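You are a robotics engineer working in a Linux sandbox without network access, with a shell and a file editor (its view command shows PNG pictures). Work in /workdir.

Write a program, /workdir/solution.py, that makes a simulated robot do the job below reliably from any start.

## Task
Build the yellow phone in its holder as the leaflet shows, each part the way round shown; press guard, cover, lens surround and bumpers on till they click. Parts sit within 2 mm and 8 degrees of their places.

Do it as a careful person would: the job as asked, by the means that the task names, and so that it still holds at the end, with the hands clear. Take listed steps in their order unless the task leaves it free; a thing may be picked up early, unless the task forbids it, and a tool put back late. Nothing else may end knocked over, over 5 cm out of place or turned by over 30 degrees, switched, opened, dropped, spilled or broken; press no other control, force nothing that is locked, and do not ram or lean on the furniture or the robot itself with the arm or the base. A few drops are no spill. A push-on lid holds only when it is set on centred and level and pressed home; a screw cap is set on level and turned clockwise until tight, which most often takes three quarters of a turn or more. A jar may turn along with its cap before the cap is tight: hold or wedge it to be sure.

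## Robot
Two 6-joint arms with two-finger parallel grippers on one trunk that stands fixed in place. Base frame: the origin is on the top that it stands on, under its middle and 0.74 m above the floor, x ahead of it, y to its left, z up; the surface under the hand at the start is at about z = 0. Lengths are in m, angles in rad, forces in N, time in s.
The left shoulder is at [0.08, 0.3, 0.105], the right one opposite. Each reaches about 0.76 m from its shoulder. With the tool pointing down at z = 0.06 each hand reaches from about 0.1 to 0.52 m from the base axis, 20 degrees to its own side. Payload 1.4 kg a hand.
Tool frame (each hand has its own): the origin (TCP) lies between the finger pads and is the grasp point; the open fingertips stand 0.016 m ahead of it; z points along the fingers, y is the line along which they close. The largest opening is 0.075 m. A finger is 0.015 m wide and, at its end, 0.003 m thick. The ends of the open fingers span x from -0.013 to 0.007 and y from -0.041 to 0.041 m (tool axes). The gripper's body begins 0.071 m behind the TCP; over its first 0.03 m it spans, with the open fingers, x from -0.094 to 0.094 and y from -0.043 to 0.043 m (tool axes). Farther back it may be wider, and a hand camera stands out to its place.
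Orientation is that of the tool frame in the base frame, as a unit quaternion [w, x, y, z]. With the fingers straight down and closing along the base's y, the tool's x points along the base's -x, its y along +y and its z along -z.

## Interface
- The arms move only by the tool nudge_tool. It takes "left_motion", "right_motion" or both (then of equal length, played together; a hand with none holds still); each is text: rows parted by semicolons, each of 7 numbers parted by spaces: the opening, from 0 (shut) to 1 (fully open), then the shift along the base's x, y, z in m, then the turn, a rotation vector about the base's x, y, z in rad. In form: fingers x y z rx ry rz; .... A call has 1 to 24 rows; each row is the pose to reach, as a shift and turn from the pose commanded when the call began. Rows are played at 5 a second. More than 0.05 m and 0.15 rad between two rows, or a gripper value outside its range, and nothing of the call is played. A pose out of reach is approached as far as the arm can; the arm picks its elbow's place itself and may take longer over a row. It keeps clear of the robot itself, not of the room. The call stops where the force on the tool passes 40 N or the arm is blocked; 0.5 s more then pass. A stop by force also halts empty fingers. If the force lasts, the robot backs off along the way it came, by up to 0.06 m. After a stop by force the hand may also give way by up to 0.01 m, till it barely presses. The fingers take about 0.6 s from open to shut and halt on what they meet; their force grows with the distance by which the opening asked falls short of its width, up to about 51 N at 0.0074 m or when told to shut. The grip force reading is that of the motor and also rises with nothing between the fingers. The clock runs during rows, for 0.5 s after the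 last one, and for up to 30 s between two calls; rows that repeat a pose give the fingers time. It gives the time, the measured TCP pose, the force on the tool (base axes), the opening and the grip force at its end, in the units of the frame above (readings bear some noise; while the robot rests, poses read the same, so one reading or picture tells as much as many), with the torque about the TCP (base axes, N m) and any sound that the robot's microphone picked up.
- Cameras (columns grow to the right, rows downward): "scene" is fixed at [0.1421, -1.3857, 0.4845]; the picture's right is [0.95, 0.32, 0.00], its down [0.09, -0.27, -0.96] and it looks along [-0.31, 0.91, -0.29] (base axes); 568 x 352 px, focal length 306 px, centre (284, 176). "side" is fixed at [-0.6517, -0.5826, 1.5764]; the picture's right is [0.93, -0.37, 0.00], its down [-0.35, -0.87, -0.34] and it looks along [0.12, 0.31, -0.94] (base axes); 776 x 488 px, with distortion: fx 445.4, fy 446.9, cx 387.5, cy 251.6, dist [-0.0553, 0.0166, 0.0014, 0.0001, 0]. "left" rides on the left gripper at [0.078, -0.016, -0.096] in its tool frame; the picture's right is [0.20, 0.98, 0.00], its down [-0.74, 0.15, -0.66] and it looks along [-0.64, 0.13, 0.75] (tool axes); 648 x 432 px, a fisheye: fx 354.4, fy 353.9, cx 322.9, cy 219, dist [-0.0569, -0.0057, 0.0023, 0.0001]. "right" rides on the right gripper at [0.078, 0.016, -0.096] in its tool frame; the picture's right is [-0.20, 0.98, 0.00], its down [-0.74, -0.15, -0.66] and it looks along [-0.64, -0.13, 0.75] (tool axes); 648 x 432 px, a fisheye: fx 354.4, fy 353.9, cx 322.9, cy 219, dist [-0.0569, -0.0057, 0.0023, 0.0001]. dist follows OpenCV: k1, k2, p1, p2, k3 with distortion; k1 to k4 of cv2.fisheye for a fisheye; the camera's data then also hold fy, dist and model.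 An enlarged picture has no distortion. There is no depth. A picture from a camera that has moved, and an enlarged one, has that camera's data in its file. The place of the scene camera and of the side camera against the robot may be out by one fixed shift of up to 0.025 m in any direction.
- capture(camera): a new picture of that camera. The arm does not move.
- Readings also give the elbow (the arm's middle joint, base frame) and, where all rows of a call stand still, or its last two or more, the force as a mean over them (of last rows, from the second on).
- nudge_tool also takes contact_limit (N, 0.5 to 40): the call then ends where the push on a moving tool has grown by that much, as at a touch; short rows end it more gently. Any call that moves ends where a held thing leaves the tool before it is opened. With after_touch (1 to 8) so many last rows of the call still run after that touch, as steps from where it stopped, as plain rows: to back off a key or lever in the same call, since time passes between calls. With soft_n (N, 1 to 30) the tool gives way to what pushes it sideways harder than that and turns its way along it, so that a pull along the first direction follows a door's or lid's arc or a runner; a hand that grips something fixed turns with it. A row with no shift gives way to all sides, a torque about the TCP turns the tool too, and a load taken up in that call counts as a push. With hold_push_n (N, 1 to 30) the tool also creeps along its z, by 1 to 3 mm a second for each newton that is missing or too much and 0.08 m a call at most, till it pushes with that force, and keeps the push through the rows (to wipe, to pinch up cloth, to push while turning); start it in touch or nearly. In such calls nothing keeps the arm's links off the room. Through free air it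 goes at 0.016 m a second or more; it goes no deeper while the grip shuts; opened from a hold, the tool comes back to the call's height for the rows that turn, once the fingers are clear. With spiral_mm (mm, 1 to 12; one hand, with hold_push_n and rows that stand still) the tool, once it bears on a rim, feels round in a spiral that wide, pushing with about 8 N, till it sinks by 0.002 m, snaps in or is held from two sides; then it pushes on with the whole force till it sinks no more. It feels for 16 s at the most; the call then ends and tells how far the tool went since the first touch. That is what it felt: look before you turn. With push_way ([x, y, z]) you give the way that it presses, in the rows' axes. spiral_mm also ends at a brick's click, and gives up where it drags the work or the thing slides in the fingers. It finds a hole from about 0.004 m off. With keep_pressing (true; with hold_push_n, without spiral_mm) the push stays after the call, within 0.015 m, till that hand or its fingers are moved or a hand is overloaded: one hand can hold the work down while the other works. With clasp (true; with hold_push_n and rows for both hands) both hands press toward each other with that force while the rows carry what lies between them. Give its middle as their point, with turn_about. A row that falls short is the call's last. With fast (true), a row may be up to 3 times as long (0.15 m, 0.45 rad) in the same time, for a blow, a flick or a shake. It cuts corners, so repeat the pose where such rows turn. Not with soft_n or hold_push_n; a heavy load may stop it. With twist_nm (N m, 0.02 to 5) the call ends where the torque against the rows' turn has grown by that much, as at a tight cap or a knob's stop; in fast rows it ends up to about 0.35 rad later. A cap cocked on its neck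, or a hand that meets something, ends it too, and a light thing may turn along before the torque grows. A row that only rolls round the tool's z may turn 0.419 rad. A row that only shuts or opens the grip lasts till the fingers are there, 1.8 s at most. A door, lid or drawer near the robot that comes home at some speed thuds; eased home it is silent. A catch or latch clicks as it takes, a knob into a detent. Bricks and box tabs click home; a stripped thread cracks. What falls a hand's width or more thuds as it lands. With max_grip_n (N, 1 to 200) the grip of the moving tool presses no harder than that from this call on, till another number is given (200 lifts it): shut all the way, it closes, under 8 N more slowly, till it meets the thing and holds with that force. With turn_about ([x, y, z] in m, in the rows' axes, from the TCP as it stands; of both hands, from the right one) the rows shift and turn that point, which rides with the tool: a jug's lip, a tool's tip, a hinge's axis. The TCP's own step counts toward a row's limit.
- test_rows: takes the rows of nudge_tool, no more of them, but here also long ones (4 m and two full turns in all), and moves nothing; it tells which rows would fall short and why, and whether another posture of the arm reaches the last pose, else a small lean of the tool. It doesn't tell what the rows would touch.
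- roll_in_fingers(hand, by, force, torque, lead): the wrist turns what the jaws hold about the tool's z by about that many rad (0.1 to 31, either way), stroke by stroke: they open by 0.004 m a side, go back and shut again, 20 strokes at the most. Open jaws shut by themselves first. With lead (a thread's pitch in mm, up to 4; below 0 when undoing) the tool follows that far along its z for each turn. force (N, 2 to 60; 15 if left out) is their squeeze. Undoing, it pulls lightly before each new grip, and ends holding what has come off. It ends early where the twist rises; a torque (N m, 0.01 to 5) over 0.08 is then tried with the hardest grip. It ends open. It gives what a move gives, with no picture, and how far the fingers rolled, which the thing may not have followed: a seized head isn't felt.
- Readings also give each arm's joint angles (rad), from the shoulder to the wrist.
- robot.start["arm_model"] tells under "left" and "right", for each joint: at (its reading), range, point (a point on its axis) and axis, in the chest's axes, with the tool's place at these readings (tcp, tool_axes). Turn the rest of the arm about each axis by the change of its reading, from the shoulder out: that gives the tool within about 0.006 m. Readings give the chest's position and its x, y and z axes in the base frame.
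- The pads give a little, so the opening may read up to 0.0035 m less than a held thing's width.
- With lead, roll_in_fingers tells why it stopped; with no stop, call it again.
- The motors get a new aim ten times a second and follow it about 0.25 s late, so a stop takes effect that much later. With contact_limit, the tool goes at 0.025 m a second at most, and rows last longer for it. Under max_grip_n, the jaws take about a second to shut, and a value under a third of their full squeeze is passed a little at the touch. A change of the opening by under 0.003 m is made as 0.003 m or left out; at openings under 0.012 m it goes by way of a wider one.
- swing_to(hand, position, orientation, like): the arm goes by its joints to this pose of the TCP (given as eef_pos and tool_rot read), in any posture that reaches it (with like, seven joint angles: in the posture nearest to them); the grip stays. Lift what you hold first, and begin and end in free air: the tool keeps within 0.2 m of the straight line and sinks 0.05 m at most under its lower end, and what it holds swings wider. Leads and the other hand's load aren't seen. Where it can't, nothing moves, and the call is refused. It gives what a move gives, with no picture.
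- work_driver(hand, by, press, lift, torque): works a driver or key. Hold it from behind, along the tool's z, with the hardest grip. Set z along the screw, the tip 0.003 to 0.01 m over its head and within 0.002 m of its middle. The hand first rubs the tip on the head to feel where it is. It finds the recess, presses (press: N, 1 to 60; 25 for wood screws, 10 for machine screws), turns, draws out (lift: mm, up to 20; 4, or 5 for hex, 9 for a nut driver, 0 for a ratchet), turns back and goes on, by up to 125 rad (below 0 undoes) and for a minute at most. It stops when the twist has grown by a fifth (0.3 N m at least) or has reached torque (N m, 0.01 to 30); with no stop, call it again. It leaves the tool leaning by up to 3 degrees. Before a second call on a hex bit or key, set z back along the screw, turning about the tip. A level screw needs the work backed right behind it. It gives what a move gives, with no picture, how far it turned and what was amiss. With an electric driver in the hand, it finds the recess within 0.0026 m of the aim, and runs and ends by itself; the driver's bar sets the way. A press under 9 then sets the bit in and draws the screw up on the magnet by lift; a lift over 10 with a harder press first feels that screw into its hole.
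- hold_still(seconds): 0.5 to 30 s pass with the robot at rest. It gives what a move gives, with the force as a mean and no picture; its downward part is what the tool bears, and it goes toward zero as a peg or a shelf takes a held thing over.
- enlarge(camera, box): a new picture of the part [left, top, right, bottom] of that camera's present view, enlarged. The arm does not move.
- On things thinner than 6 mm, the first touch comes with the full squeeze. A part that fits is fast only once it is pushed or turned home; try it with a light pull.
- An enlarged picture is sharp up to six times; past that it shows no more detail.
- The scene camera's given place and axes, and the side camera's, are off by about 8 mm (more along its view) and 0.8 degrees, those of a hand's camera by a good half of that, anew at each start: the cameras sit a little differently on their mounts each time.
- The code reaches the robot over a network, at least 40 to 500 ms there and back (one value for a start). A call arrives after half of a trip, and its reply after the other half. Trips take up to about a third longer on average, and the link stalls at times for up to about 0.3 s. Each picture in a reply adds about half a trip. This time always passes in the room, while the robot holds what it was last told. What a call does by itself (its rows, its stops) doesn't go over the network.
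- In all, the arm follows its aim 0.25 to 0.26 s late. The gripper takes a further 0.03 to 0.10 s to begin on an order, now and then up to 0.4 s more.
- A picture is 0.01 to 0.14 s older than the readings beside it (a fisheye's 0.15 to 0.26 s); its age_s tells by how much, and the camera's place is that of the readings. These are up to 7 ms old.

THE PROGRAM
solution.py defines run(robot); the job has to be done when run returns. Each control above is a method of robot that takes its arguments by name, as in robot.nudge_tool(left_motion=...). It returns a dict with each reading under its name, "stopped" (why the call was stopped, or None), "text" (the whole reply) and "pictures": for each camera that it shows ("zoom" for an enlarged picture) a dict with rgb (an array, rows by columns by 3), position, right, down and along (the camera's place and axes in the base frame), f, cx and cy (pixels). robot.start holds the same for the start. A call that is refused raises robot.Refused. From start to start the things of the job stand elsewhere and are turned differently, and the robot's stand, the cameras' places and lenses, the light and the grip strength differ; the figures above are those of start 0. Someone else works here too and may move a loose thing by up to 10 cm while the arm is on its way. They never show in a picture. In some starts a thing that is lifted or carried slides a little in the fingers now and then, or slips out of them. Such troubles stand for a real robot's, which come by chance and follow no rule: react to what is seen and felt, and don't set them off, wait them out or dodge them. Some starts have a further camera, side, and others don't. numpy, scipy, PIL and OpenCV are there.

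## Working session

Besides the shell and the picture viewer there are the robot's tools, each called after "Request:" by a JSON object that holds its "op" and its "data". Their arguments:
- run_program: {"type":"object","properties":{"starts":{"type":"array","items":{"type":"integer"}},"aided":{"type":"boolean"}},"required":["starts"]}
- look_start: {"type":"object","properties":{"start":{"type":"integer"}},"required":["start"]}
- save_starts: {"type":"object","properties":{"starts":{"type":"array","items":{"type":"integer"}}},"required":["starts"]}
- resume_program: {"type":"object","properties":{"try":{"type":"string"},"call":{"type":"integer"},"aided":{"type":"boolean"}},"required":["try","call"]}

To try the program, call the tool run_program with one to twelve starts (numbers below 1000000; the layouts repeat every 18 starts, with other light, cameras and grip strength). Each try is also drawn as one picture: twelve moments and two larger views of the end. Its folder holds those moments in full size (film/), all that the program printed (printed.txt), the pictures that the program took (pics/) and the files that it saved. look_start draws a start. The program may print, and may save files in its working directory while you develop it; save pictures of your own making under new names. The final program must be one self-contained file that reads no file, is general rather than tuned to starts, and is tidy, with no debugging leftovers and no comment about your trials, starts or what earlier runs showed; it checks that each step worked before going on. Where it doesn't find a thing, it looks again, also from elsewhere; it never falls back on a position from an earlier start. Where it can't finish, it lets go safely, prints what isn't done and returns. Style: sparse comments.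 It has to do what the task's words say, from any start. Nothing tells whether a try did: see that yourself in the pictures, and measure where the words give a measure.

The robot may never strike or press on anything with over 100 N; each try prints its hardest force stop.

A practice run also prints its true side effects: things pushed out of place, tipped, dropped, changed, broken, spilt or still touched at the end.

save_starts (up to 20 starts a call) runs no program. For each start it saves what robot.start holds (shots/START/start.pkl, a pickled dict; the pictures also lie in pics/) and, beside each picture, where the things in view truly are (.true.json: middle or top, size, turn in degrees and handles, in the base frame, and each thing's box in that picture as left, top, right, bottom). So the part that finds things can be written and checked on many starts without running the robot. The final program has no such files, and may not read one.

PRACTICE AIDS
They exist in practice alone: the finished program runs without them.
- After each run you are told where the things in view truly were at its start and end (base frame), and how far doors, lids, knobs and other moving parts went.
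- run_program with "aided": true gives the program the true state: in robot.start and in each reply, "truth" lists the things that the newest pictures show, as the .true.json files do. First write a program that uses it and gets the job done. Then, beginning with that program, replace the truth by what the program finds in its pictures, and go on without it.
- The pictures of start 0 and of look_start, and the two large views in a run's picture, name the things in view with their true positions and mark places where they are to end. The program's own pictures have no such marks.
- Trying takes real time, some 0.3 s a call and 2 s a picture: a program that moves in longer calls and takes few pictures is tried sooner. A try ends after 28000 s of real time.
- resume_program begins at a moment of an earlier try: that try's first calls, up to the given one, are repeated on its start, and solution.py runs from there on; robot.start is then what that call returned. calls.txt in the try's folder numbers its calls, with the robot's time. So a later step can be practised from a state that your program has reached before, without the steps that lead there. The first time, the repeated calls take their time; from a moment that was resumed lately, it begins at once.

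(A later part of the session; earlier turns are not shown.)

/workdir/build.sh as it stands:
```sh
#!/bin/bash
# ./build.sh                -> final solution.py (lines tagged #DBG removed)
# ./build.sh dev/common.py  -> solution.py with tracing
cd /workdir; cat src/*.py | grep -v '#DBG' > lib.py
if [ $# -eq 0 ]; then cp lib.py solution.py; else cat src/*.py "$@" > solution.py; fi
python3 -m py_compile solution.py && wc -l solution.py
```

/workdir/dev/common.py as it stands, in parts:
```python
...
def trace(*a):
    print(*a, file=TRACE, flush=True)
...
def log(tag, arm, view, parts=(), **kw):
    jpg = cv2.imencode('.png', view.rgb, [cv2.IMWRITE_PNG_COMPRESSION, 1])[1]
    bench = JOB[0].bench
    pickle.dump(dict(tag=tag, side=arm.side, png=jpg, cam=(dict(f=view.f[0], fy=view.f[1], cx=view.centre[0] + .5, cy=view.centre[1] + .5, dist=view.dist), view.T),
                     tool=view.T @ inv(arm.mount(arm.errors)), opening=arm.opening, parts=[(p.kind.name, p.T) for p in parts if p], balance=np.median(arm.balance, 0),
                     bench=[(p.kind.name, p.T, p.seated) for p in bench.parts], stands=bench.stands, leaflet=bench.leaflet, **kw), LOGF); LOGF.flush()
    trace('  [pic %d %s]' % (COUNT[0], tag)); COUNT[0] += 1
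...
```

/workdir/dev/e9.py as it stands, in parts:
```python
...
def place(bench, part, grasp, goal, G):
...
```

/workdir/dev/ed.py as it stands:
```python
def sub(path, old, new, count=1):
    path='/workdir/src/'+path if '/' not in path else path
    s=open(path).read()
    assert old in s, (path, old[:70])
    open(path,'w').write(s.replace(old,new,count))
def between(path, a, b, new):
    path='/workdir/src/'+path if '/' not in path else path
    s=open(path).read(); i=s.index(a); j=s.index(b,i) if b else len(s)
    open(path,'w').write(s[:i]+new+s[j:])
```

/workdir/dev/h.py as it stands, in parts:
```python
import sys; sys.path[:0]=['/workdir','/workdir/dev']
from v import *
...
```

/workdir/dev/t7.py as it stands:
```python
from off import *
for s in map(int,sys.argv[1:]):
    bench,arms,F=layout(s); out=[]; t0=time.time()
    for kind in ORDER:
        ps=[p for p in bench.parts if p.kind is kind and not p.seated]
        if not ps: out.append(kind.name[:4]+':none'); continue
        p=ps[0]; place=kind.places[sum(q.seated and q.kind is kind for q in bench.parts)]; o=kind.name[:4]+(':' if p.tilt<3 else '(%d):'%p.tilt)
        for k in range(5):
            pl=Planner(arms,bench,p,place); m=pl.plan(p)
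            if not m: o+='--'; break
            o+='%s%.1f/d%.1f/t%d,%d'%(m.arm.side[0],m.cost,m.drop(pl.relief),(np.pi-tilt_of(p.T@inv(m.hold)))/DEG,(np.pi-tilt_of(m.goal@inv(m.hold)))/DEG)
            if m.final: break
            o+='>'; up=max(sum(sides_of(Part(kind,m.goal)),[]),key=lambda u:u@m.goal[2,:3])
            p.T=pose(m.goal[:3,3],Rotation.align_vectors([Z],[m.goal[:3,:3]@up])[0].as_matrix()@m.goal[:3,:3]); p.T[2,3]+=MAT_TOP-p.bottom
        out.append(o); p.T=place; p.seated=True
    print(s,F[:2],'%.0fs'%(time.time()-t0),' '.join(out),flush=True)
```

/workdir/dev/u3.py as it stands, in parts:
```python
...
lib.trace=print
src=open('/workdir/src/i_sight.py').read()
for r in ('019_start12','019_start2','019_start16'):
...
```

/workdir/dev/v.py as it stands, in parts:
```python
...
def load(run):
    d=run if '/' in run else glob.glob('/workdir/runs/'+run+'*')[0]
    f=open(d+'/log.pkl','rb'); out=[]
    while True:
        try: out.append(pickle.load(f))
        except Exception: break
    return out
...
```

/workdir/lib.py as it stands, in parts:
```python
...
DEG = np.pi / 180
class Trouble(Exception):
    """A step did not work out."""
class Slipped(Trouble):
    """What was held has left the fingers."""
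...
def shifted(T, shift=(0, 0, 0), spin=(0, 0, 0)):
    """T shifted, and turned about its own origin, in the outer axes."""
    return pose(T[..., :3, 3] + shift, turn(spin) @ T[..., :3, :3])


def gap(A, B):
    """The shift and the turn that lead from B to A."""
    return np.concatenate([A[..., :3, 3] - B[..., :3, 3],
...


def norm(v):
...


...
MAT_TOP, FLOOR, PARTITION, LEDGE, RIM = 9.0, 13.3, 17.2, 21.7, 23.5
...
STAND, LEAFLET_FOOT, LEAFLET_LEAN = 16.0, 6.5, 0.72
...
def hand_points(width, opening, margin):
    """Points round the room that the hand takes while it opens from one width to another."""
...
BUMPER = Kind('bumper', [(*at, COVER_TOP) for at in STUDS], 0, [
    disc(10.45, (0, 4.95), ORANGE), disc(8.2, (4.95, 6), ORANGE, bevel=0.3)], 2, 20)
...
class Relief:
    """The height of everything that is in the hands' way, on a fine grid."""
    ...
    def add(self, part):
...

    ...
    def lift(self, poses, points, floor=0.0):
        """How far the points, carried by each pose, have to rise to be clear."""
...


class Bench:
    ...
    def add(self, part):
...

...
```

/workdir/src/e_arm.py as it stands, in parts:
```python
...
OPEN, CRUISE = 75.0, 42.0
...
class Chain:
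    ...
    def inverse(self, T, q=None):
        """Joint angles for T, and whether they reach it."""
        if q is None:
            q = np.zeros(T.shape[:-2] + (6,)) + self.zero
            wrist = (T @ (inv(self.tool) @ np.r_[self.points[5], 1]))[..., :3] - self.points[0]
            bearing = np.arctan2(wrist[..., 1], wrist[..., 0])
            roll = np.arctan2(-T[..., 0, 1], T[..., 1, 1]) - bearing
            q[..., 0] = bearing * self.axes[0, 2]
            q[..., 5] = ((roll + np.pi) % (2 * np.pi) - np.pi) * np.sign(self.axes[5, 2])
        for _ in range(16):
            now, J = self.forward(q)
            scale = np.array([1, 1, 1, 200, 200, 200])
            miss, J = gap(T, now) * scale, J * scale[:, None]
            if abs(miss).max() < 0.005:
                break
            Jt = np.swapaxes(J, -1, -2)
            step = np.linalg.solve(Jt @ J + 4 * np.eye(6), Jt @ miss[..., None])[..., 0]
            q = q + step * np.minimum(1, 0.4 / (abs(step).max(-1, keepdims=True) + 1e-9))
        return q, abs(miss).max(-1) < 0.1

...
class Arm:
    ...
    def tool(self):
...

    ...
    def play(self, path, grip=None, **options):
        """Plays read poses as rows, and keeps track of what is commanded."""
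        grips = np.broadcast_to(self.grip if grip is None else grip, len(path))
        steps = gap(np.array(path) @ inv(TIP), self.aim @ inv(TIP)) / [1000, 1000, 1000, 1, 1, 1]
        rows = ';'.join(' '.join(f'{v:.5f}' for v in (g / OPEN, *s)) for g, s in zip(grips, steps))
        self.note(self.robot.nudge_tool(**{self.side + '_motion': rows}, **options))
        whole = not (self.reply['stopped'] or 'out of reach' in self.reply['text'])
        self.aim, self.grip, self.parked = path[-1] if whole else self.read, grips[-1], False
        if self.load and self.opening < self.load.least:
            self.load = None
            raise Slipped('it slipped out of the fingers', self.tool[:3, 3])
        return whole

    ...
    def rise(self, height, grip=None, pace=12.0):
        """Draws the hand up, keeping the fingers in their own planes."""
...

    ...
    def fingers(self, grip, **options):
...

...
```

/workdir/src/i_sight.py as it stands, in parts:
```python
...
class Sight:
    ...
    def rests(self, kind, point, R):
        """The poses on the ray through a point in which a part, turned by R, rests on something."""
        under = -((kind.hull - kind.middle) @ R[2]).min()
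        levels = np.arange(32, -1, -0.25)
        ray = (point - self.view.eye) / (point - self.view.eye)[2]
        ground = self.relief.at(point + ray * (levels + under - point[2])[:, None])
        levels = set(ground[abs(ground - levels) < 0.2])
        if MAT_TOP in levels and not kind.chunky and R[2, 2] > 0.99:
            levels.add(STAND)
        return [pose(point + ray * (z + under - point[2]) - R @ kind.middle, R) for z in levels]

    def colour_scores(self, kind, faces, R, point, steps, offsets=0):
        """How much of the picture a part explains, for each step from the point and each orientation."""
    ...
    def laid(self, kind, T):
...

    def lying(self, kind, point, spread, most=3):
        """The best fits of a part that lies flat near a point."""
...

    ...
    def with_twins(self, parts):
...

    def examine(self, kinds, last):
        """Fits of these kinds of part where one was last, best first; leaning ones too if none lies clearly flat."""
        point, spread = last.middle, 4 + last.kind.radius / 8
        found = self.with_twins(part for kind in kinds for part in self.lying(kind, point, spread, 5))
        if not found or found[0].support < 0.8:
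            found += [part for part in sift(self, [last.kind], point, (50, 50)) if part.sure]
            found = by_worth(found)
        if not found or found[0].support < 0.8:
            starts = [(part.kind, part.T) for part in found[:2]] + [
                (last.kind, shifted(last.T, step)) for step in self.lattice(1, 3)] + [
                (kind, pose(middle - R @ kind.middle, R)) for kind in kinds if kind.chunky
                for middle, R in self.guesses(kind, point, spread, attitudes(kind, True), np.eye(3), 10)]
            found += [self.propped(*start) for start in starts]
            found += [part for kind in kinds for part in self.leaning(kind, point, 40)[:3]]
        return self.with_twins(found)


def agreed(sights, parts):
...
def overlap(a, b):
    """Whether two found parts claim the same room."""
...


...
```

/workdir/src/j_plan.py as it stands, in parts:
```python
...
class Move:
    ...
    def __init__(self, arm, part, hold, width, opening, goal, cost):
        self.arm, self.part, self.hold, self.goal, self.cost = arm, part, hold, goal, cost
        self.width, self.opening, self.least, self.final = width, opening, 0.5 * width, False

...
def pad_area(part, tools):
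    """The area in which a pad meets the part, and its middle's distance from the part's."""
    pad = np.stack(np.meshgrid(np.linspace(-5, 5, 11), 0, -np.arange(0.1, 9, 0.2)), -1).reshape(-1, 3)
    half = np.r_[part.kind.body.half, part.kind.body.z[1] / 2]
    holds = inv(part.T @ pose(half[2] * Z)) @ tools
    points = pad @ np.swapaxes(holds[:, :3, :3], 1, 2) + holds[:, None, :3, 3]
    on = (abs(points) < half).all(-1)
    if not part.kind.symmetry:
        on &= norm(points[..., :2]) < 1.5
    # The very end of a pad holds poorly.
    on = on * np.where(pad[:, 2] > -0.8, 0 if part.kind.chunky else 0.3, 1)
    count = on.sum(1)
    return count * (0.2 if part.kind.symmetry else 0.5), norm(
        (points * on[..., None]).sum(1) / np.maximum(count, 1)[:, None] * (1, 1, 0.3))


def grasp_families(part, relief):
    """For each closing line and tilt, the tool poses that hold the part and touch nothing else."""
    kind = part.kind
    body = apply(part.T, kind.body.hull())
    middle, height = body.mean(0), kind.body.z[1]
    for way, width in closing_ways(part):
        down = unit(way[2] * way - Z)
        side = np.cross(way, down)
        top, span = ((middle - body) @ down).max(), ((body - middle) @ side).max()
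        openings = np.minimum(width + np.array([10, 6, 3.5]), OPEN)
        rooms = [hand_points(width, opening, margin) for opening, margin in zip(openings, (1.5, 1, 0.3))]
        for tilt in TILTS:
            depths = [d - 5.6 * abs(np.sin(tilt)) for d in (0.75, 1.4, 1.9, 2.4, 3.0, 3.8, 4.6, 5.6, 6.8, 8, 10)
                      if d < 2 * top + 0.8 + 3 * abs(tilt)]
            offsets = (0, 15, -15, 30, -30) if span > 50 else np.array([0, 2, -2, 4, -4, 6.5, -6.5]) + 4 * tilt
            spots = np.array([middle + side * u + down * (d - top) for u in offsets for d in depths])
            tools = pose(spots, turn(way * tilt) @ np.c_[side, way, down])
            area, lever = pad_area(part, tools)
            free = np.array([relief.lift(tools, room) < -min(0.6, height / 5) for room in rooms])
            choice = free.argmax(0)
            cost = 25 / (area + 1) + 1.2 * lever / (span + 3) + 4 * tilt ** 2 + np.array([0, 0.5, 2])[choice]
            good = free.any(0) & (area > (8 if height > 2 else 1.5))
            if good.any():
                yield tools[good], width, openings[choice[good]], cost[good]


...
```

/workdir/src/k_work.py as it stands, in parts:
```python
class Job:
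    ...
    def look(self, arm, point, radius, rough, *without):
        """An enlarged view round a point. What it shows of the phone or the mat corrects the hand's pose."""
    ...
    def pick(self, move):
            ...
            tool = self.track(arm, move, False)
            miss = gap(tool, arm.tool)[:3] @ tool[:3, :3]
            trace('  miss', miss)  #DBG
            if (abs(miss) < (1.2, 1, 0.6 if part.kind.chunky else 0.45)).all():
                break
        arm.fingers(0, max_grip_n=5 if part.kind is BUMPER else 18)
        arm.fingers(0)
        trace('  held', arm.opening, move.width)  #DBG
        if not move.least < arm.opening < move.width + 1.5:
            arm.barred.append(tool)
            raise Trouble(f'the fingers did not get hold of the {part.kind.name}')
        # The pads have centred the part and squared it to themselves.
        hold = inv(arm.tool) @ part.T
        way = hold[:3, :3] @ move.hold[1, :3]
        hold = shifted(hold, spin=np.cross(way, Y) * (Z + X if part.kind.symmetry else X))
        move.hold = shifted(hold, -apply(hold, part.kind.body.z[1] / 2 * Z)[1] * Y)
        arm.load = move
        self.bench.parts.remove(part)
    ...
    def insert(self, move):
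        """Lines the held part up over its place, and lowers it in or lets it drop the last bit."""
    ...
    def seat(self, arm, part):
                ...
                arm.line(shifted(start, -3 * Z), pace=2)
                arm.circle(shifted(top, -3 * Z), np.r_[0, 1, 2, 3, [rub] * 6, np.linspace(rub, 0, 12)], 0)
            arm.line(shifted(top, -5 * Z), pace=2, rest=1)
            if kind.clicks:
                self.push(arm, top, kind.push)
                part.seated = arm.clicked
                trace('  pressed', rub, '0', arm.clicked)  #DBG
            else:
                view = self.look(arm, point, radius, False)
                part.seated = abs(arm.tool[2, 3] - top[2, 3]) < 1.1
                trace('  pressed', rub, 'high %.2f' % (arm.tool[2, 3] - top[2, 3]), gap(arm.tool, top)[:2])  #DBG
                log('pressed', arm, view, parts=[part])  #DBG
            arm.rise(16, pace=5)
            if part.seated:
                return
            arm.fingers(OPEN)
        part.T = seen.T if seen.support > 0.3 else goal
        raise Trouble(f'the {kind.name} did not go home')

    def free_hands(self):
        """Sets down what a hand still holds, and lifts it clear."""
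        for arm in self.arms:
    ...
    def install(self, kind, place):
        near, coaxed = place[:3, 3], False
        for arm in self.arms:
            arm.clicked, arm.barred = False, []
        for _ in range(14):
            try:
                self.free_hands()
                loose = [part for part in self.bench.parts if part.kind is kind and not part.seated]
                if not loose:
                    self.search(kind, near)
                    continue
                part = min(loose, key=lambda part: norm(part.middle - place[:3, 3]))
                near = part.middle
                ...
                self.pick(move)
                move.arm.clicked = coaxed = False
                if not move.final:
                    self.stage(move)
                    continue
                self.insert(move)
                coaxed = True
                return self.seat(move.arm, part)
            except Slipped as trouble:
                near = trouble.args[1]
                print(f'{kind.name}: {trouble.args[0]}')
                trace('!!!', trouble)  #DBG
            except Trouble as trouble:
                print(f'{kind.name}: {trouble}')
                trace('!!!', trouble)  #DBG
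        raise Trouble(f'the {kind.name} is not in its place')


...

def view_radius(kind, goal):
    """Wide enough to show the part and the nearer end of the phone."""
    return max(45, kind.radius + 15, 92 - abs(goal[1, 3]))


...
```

```bash
cd /workdir; cat > dev/s1.py <<'E'
"""stats of the look before pressing: dev/s1.py RUNPREFIX..."""
import sys,glob,re,collections,numpy as np
np.set_printoptions(precision=1,suppress=True,linewidth=200)
S=collections.defaultdict(list)
def nums(s): return [float(x) for x in re.findall(r'-?\d+\.?\d*(?:e-?\d+)?',s)]
for pre in sys.argv[1:]:
  for d in sorted(glob.glob('/workdir/runs/'+pre+'*')):
    cur=None
    for l in open(d+'/trace.txt'):
        if l.startswith('  left'):
            n=nums(l)[-7:]; cur=(l.split('[')[0][7:].strip(),n)
        elif l.startswith('  pressed') and cur:
            n=nums(l); S[cur[0]].append((cur[1][0],np.hypot(*cur[1][1:3]),cur[1][3],np.hypot(*cur[1][4:6]),abs(cur[1][6]),n[1],d[-11:]))
for k,v in S.items():
    a=np.array([x[:6] for x in v]); print(k,len(v),'su min %.2f'%a[:,0].min(),'xy',np.sort(a[:,1])[-3:],'z',np.sort(a[:,2])[[0,1,-2,-1]] if len(a)>1 else a[:,2],'tilt',np.sort(a[:,3])[-4:],'yaw',np.sort(a[:,4])[-2:],'high',np.sort(a[:,5])[[0,1,-2,-1]] if len(a)>1 else '')
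E
python3 dev/s1.py 020 021 022
```

```text
logic board 9 su min 0.71 xy [0.7 0.8 0.9] z [-0.1  0.   0.2  0.2] tilt [0.4 0.6 0.6 0.8] yaw [0.2 0.5] high [-0.1 -0.1  0.3  0.3]
blue camera 9 su min 0.62 xy [0.3 0.4 0.6] z [-0.3 -0.3  0.   0.1] tilt [1.5 1.7 1.8 2.1] yaw [1.2 3.1] high [-0.3 -0.2  0.1  0.1]
large camera 8 su min 0.73 xy [0.4 0.4 0.5] z [-0.6 -0.3 -0.   0.1] tilt [1.2 1.5 1.9 1.9] yaw [1.3 1.6] high [-0.  -0.   0.4  0.4]
earpiece 7 su min 0.73 xy [0.6 0.7 0.8] z [-0.2 -0.2 -0.1 -0.1] tilt [1.  1.  1.1 2.6] yaw [0.9 1.3] high [-0.3 -0.3 -0.2 -0. ]
selfie camera 5 su min 0.76 xy [0.4 0.4 0.6] z [-0.1 -0.1 -0.   0. ] tilt [1.1 2.  2.5 2.5] yaw [0.7 1.7] high [-0.5 -0.4 -0.3 -0.1]
port board 6 su min 0.53 xy [0.3 0.5 1.8] z [-0.3 -0.2  0.1  0.4] tilt [0.8 0.9 1.8 4.1] yaw [0.6 0.7] high [-1.4 -1.3  0.1  0.2]
loudspeaker 2 su min 0.77 xy [0.2 0.4] z [-0.2 -0.1 -0.2 -0.1] tilt [0.7 3. ] yaw [0.8 1. ] high [-0.3 -0.3 -0.3 -0.3]
vibration motor 2 su min 0.62 xy [0.2 0.4] z [-0.1 -0.  -0.1 -0. ] tilt [0.9 1.8] yaw [0.2 0.6] high [-0.1 -0.  -0.1 -0. ]
guard 2 su min 0.95 xy [0.1 0.6] z [1.  1.1 1.  1.1] tilt [0.1 0.4] yaw [0.2 0.3] high [0. 0. 0. 0.]
battery 2 su min 0.62 xy [0.7 0.8] z [0.7 1.1 0.7 1.1] tilt [0.3 1.2] yaw [0.  0.6] high [-0.1  0.  -0.1  0. ]
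cover 2 su min 0.91 xy [0.3 0.4] z [0.8 1.2 0.8 1.2] tilt [0.2 0.3] yaw [0.1 0.1] high [0. 0. 0. 0.]
lens surround 3 su min 0.97 xy [0.4 0.7 0.7] z [0.7 1.2 1.2 1.2] tilt [0.2 0.2 0.4] yaw [0.3 0.4] high [0. 0. 0. 0.]
bumper 8 su min 0.64 xy [0.5 0.6 0.9] z [0.8 1.  1.2 1.3] tilt [0.8 0.8 0.9 1. ] yaw [0.3 0.4] high [0. 0. 0. 0.]
```

```bash
cd /workdir; cat > /tmp/e.py <<'E'
import sys; sys.path.insert(0,'/workdir/dev')
from ed import *
sub('j_plan.py',"""    on = on * np.where(pad[:, 2] > -0.8, 0 if part.kind.chunky else 0.3, 1)
""","""    on = on * np.clip(-pad[:, 2] - 0.5, 0.1, 1)
""")
sub('j_plan.py',"(8 if height > 2 else 1.5)","(8 if height > 2 else 1)")
sub('k_work.py',"""        if not move.least < arm.opening < move.width + 1.5:
""","""        if not -(4.5 if part.kind is BUMPER else 2.2) < arm.opening - move.width < 1.2:
""")
sub('j_plan.py',"self.width, self.opening, self.least, self.final = width, opening, 0.5 * width, False","self.width, self.opening, self.final = width, opening, False")
sub('e_arm.py',"""        if self.load and self.opening < self.load.least:
            self.load = None
            raise Slipped('it slipped out of the fingers', self.tool[:3, 3])
""","""        if self.load and self.opening < self.load.width / 2:
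            self.load.part.T, part, self.load = self.tool @ self.load.hold, self.load.part, None
            raise Slipped(part)
""")
sub('k_work.py',"""            except Slipped as trouble:
                near = trouble.args[1]
                print(f'{kind.name}: {trouble.args[0]}')
                trace('!!!', trouble)  #DBG
""","""            except Slipped as trouble:
                print(f'{kind.name}: it slipped out of the fingers')
                trace('!!! slipped')  #DBG
                fallen = trouble.args[0]
                fallen.T = shifted(fallen.T, self.bench.relief().lift(fallen.T, kind.hull) * Z)
                self.bench.parts.append(fallen)
""")
sub('i_sight.py',"""            levels.add(STAND)
""","""            levels.add(STAND)
        if np.float32(PARTITION) in levels:
            levels.add(FLOOR)
""")
sub('i_sight.py',"""        found = self.with_twins(part for kind in kinds for part in self.lying(kind, point, spread, 5))
""","""        found = [self.laid(last.kind, place) for place in last.kind.places if norm(place[:3, 3] - point) < 20]
        found = self.with_twins(found + [part for kind in kinds for part in self.lying(kind, point, spread, 5)])
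""")
sub('i_sight.py',"""        return self.with_twins(found)

""","""        return [part for part in self.with_twins(found)
                if not any(known.kind is part.kind and overlap(part, known) for known in self.bench.parts)]

""")
sub('k_work.py',"""                view = self.look(arm, point, radius, False)
                part.seated = abs(arm.tool[2, 3] - top[2, 3]) < 1.1
                trace('  pressed', rub, 'high %.2f' % (arm.tool[2, 3] - top[2, 3]), gap(arm.tool, top)[:2])  #DBG
                log('pressed', arm, view, parts=[part])  #DBG
            arm.rise(16, pace=5)
            if part.seated:
                return
            arm.fingers(OPEN)
""","""                self.look(arm, point, radius, False)
                heights = heights_over(part, arm.tool)
                part.seated = heights.min() < 1.1 and heights.max() > -1.1 and off[2] < 2 and norm(off[3:5]) < 5.5 * DEG
                trace('  pressed', rub, 'high %.2f %.2f' % (heights.min(), heights.max()), gap(arm.tool, top)[:2])  #DBG
            arm.rise(16, pace=5)
            if part.seated:
                return
            arm.fingers(OPEN)
            if not kind.clicks and heights.max() < -1.4:
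                self.bench.parts.remove(part)
                self.refuted.append(part)
                raise Trouble(f'the {kind.name} is not where it seemed to be')
""")
sub('k_work.py',"""def view_radius(""","""def heights_over(part, tool):
    \"\"\"How far the shut fingers stand over a part, were they a little off to this side or that.\"\"\"
    relief = Relief()
    relief.add(part)
    return -relief.lift(shifted(tool, 0.7 * np.array([X, Y, -X, -Y])), hand_points(-0.6, 0, 0))


def view_radius(""")
sub('k_work.py',"for _ in range(14):","for _ in range(16):")
E
python3 /tmp/e.py; grep -n "least" src/*.py; ./build.sh dev/common.py; python3 dev/t7.py 3 6 14 16
```

```text
src/a_geometry.py:10:from scipy.optimize import least_squares
src/e_arm.py:156:        self.errors = least_squares(misses, self.errors, x_scale=self.DOUBT, loss='soft_l1', f_scale=2.5).x
src/f_locate.py:22:    """Tool poses that point at the point from that far, or else from nearer, with the least lean for each roll."""
src/i_sight.py:161:        least = max(0.6 * scores.max(), 0.03 * np.prod(kind.size[:2]))
src/i_sight.py:162:        while scores.max() > least and (most := most - 1) >= 0:
2085 solution.py
3 [370. -60.] 8s logi:l5.5/d5.1/t8,8 blue:l1.2/d2.5/t8,8 larg:l3.4/d4.1/t8,8 earp:none self:l5.9/d6.6/t16,16 port:r6.0/d4.3/t0,0 loud:r5.9/d7.0/t16,16 vibr:r1.4/d2.4/t8,8 guar:l2.9/d1.7/t8,8 batt:r1.7/d2.8/t0,0 cove:r3.9/d1.8/t8,8 lens:r1.1/d1.2/t8,8 bump:r1.4/d0.3/t0,0 bump:r1.2/d0.0/t0,0 bump:r1.2/d0.0/t0,0 bump:none
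6 [370. -10.] 12s logi:l4.7/d4.6/t0,0 blue(90):-- larg(180):l8.3/d0.0/t39,37>l3.9/d0.0/t30,47>l3.2/d4.4/t0,0 earp:l6.2/d7.1/t0,0 self:l4.5/d5.2/t0,0 port:r6.0/d4.3/t0,0 loud:r6.3/d7.0/t16,16 vibr:r1.0/d2.4/t0,0 guar:l2.9/d1.7/t8,8 batt:r1.6/d2.8/t0,0 cove:r5.0/d2.7/t24,24 lens:r1.6/d1.2/t8,8 bump:r1.9/d0.0/t16,16 bump:l1.2/d0.0/t0,0 bump:r1.2/d0.0/t0,0 bump:r4.0/d0.0/t30,30
14 [320. -10.] 12s logi:l4.0/d4.6/t0,0 blue:l0.9/d2.5/t0,0 larg:l3.2/d4.4/t0,0 earp:l6.4/d0.0/t24,24>l5.6/d7.1/t0,0 self:l6.5/d6.7/t24,24 port:r6.0/d4.3/t0,0 loud(28):r1.5/d0.0/t16,12>r4.2/d5.5/t0,0 vibr:r1.0/d2.4/t0,0 guar:l2.9/d1.7/t8,8 batt:r1.4/d2.8/t0,0 cove:r3.2/d1.8/t8,8 lens:r1.1/d1.2/t8,8 bump:l1.2/d0.0/t0,0 bump:r1.2/d0.0/t0,0 bump:r1.2/d0.0/t0,0 bump:r1.2/d0.0/t0,0
16 [ 370. -110.] 13s logi:l8.0/d5.8/t24,24 blue(180):r5.9/d0.0/t39,38>r3.8/d0.4/t30,47>r0.9/d2.5/t0,0 larg(54):r6.0/d0.0/t16,20>r5.1/d0.0/t39,38>r3.2/d4.4/t0,0 earp:r5.6/d7.1/t0,0 self:l6.2/d6.6/t16,16 port:r6.0/d4.3/t0,0 loud:r4.2/d5.5/t0,0 vibr:r1.0/d2.4/t0,0 guar:l3.8/d1.6/t24,24 batt:r1.4/d2.8/t0,0 cove:r2.9/d1.2/t0,0 lens:r1.1/d1.2/t8,8 bump:r1.3/d0.0/t0,0 bump:r1.2/d0.0/t0,0 bump:r1.6/d0.0/t0,0 bump:r5.9/d0.0/t34,34
```

```bash
cd /workdir; sed -i 's/if d < 2 \* top + 0.8 + 3 \* abs(tilt)/if d < 2 * top + 1.5 + 3 * abs(tilt)/' src/j_plan.py; ./build.sh dev/common.py; python3 dev/t7.py 3 6 ; python3 dev/p.py 021_start6; cat dev/off.py
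```

```text
2085 solution.py
3 [370. -60.] 9s logi:l5.0/d5.7/t8,8 blue:l1.2/d2.5/t8,8 larg:l3.4/d4.1/t8,8 earp:none self:l5.9/d6.6/t16,16 port:r4.1/d4.8/t0,0 loud:r5.9/d7.0/t16,16 vibr:r1.4/d2.4/t8,8 guar:l2.9/d1.7/t8,8 batt:r1.7/d2.8/t0,0 cove:r3.9/d1.8/t8,8 lens:r1.1/d1.2/t8,8 bump:r1.4/d0.3/t0,0 bump:r1.2/d0.0/t0,0 bump:r1.2/d0.0/t0,0 bump:none
6 [370. -10.] 13s logi:l4.7/d4.6/t0,0 blue(90):-- larg(180):l8.3/d0.0/t39,37>l3.9/d0.0/t30,47>l3.2/d4.4/t0,0 earp:l6.2/d7.1/t0,0 self:l4.5/d5.2/t0,0 port:r4.1/d4.8/t0,0 loud:r6.3/d7.0/t16,16 vibr:r1.0/d2.4/t0,0 guar:l2.9/d1.7/t8,8 batt:r1.6/d2.8/t0,0 cove:r5.0/d2.7/t24,24 lens:r1.6/d1.2/t8,8 bump:r1.9/d0.0/t16,16 bump:l1.2/d0.0/t0,0 bump:r1.2/d0.0/t0,0 bump:r4.0/d0.0/t30,30
## 021_start6
121 logic l f c4.1 t8/8 w25 g g g g h-1.2 SLIDE1.6/1 m2.3 m0.9 m0.7 m0.2 m0.8 down12.7/8.3/1.4 m1.4 m0.8 m0.3 m0.5 down12.7/8.3/0.1 m0.5 down12.7/8.3/1.1 m0.4 down12.7/8.3/-0.3 d7.5 L(-0.6 -0.0 0.1 t1 y0) P0:0.2
333 blue l r c5.9 t30/47 w12 g g h-1.1
404 blue l f c1.1 t8/8 w12 g h-1.1 m4.2 m1.2 m0.7 m1.1 m1.7 down10.6/4.7/-1.2 m0.5 down10.6/4.7/-0.3 m0.7 down10.6/4.7/-0.9 m0.8 down10.6/4.7/-0.7 m1.3 down10.6/4.7/-0.8 m1.1 down10.6/4.7/1.0 m1.7 down10.6/4.7/0.5 d2.0 L(0.1 -0.0 -0.3 t2 y3) P0:0.1
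618 large l r c6.9 t39/38 w15 g g g g h-1.3
740 large l r c4.4 t30/47 w15 g h-1.3
801 large l f c3.2 t8/8 w15 g h-1.3 SLIDE0.6/3 m0.8 m0.4 m0.6 down10.6/4.7/-1.7 m1.1 down10.6/4.7/-1.4 m1.1 down10.6/4.7/1.2 m1.0 down10.6/4.7/0.3 m0.3 down10.6/4.7/0.2 d3.8 L(0.1 0.1 -0.0 t2 y-1) P0:0.1
947 earpie l f c5.7 t0/0 w10 g h-1.0 SLIDE0.4/4 m0.5 m1.4 m0.5 m0.5 down12.4/8.1/0.7 m0.4 down12.4/8.1/0.8 m0.4 down12.4/8.1/0.1 d7.3 L(-0.1 0.6 -0.2 t1 y0) P0:-0.0
1074 selfie l f c4.7 t0/0 w10 g g g h-1.0 m1.6 m0.6 m0.6 m1.8 m2.9 down10.6/5.7/4.3 m0.6 m1.6 m0.8 m1.0 down10.6/5.7/1.6 m0.2 m0.3 down10.6/5.8/-0.5 d5.0 L(0.4 -0.1 0.0 t2 y1) P0:-0.5
1301 port r f c3.5 t0/0 w16 g g g g h-1.6 m2.8 m0.4 BROKEN !!('it slipped out of the fingers', array([  6.2 , -53.6 , sssss !!no way to take the port board !!no way to take the port board !!no way to take the port board !!no way to take the port board !!no way to take the port board !!no way to take the port board !!no way to take the port board !!no way to take the port board !!no way to take the port board !!no way to take the port board !!no way to take the port board !!no way to take the port board 1643 END real 1035 s, cpu 132 s, 565 MB
import sys,pickle,glob,time; sys.path.insert(0,'/workdir')
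from lib import *
np.set_printoptions(precision=2,suppress=True,linewidth=200)
ORDER=KINDS+[BUMPER]*3
NAMES={'logic':LOGIC,'blue camera':BLUE,'large':LARGE,'earpiece':EARPIECE,'selfie':SELFIE,'port':PORT,'loudsp':SPEAKER,'motor':MOTOR,'guard':GUARD,'battery':BATTERY,'back cover':COVER,'surround':SURROUND,'bumper':BUMPER}
def truth(d):
    T=pickle.load(open(d+'/truth.pkl','rb')); F=np.array(T['yellow phone frame']['centre'])*(1000,1000,0); out=[]
    for t in T.values():
        for k,kind in NAMES.items():
            if k in t['name'] and 'centre' in t and t['centre'][2]>0:
                c=np.array(t['centre'])*1000-F; z=t['foot_top_z'][0]*1000
                out.append((kind,pose((c[0],c[1],z),turn(Z*(t['yaw']+90)*DEG)),t['tilt'],c))
    return out
import json,types
def layout(s):
    T={}
    for f in glob.glob(f'shots/{s}/pics/*.true.json'):
        for t in json.load(open(f))['things']:
            if 'centre' in t: T[t['name']+str(t['centre'])]=t
    for f in glob.glob(f'runs/013_start{s}/truth.pkl'):
        for t in pickle.load(open(f,'rb')).values():
            if 'centre' in t: T[t['name']+str(t['centre'])]=t
    for t in T.values():
        for k,o in (('logic',(80,135)),('guard',(80,205)),('back cover',(110,0)),('port',(-5,-170)),('frame',(0,0))):
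            if k in t['name']: F=np.r_[np.array(t['centre'][:2])*1000-o,0]
    bench=Bench(); foot=pose((200,0,0))
    for t in T.values():
        c=np.array(t['centre'])*1000-F
        if 'leaflet' in t['name']: foot=pose((c[0]-96.5,c[1],0))
        for k,kind in NAMES.items():
            if k in t['name']:
                z=t['foot_top_z'][0]*1000; P=Part(kind,pose((c[0],c[1],z),turn(Z*(t['yaw']+90)*DEG))); P.tilt=t['tilt']
                if t['tilt']>3:
                    R=turn(Z*(t['yaw']+90)*DEG)@turn(X*t['tilt']*DEG); P.T=pose(c-R[:,2]*kind.size[2]/2,R); P.T[2,3]+=max(z,0)-P.bottom
                bench.parts.append(P)
                if z>14: bench.add_stand(P)
    bench.add_leaflet(foot); bench.foot=foot
    robot=types.SimpleNamespace(start=pickle.load(open(f'shots/{s}/start.pkl','rb')))
    arms=[Arm(robot,x,bench.fixed) for x in ('left','right')]
    for a in arms: a.base=pose(-F)
    return bench,arms,F
```

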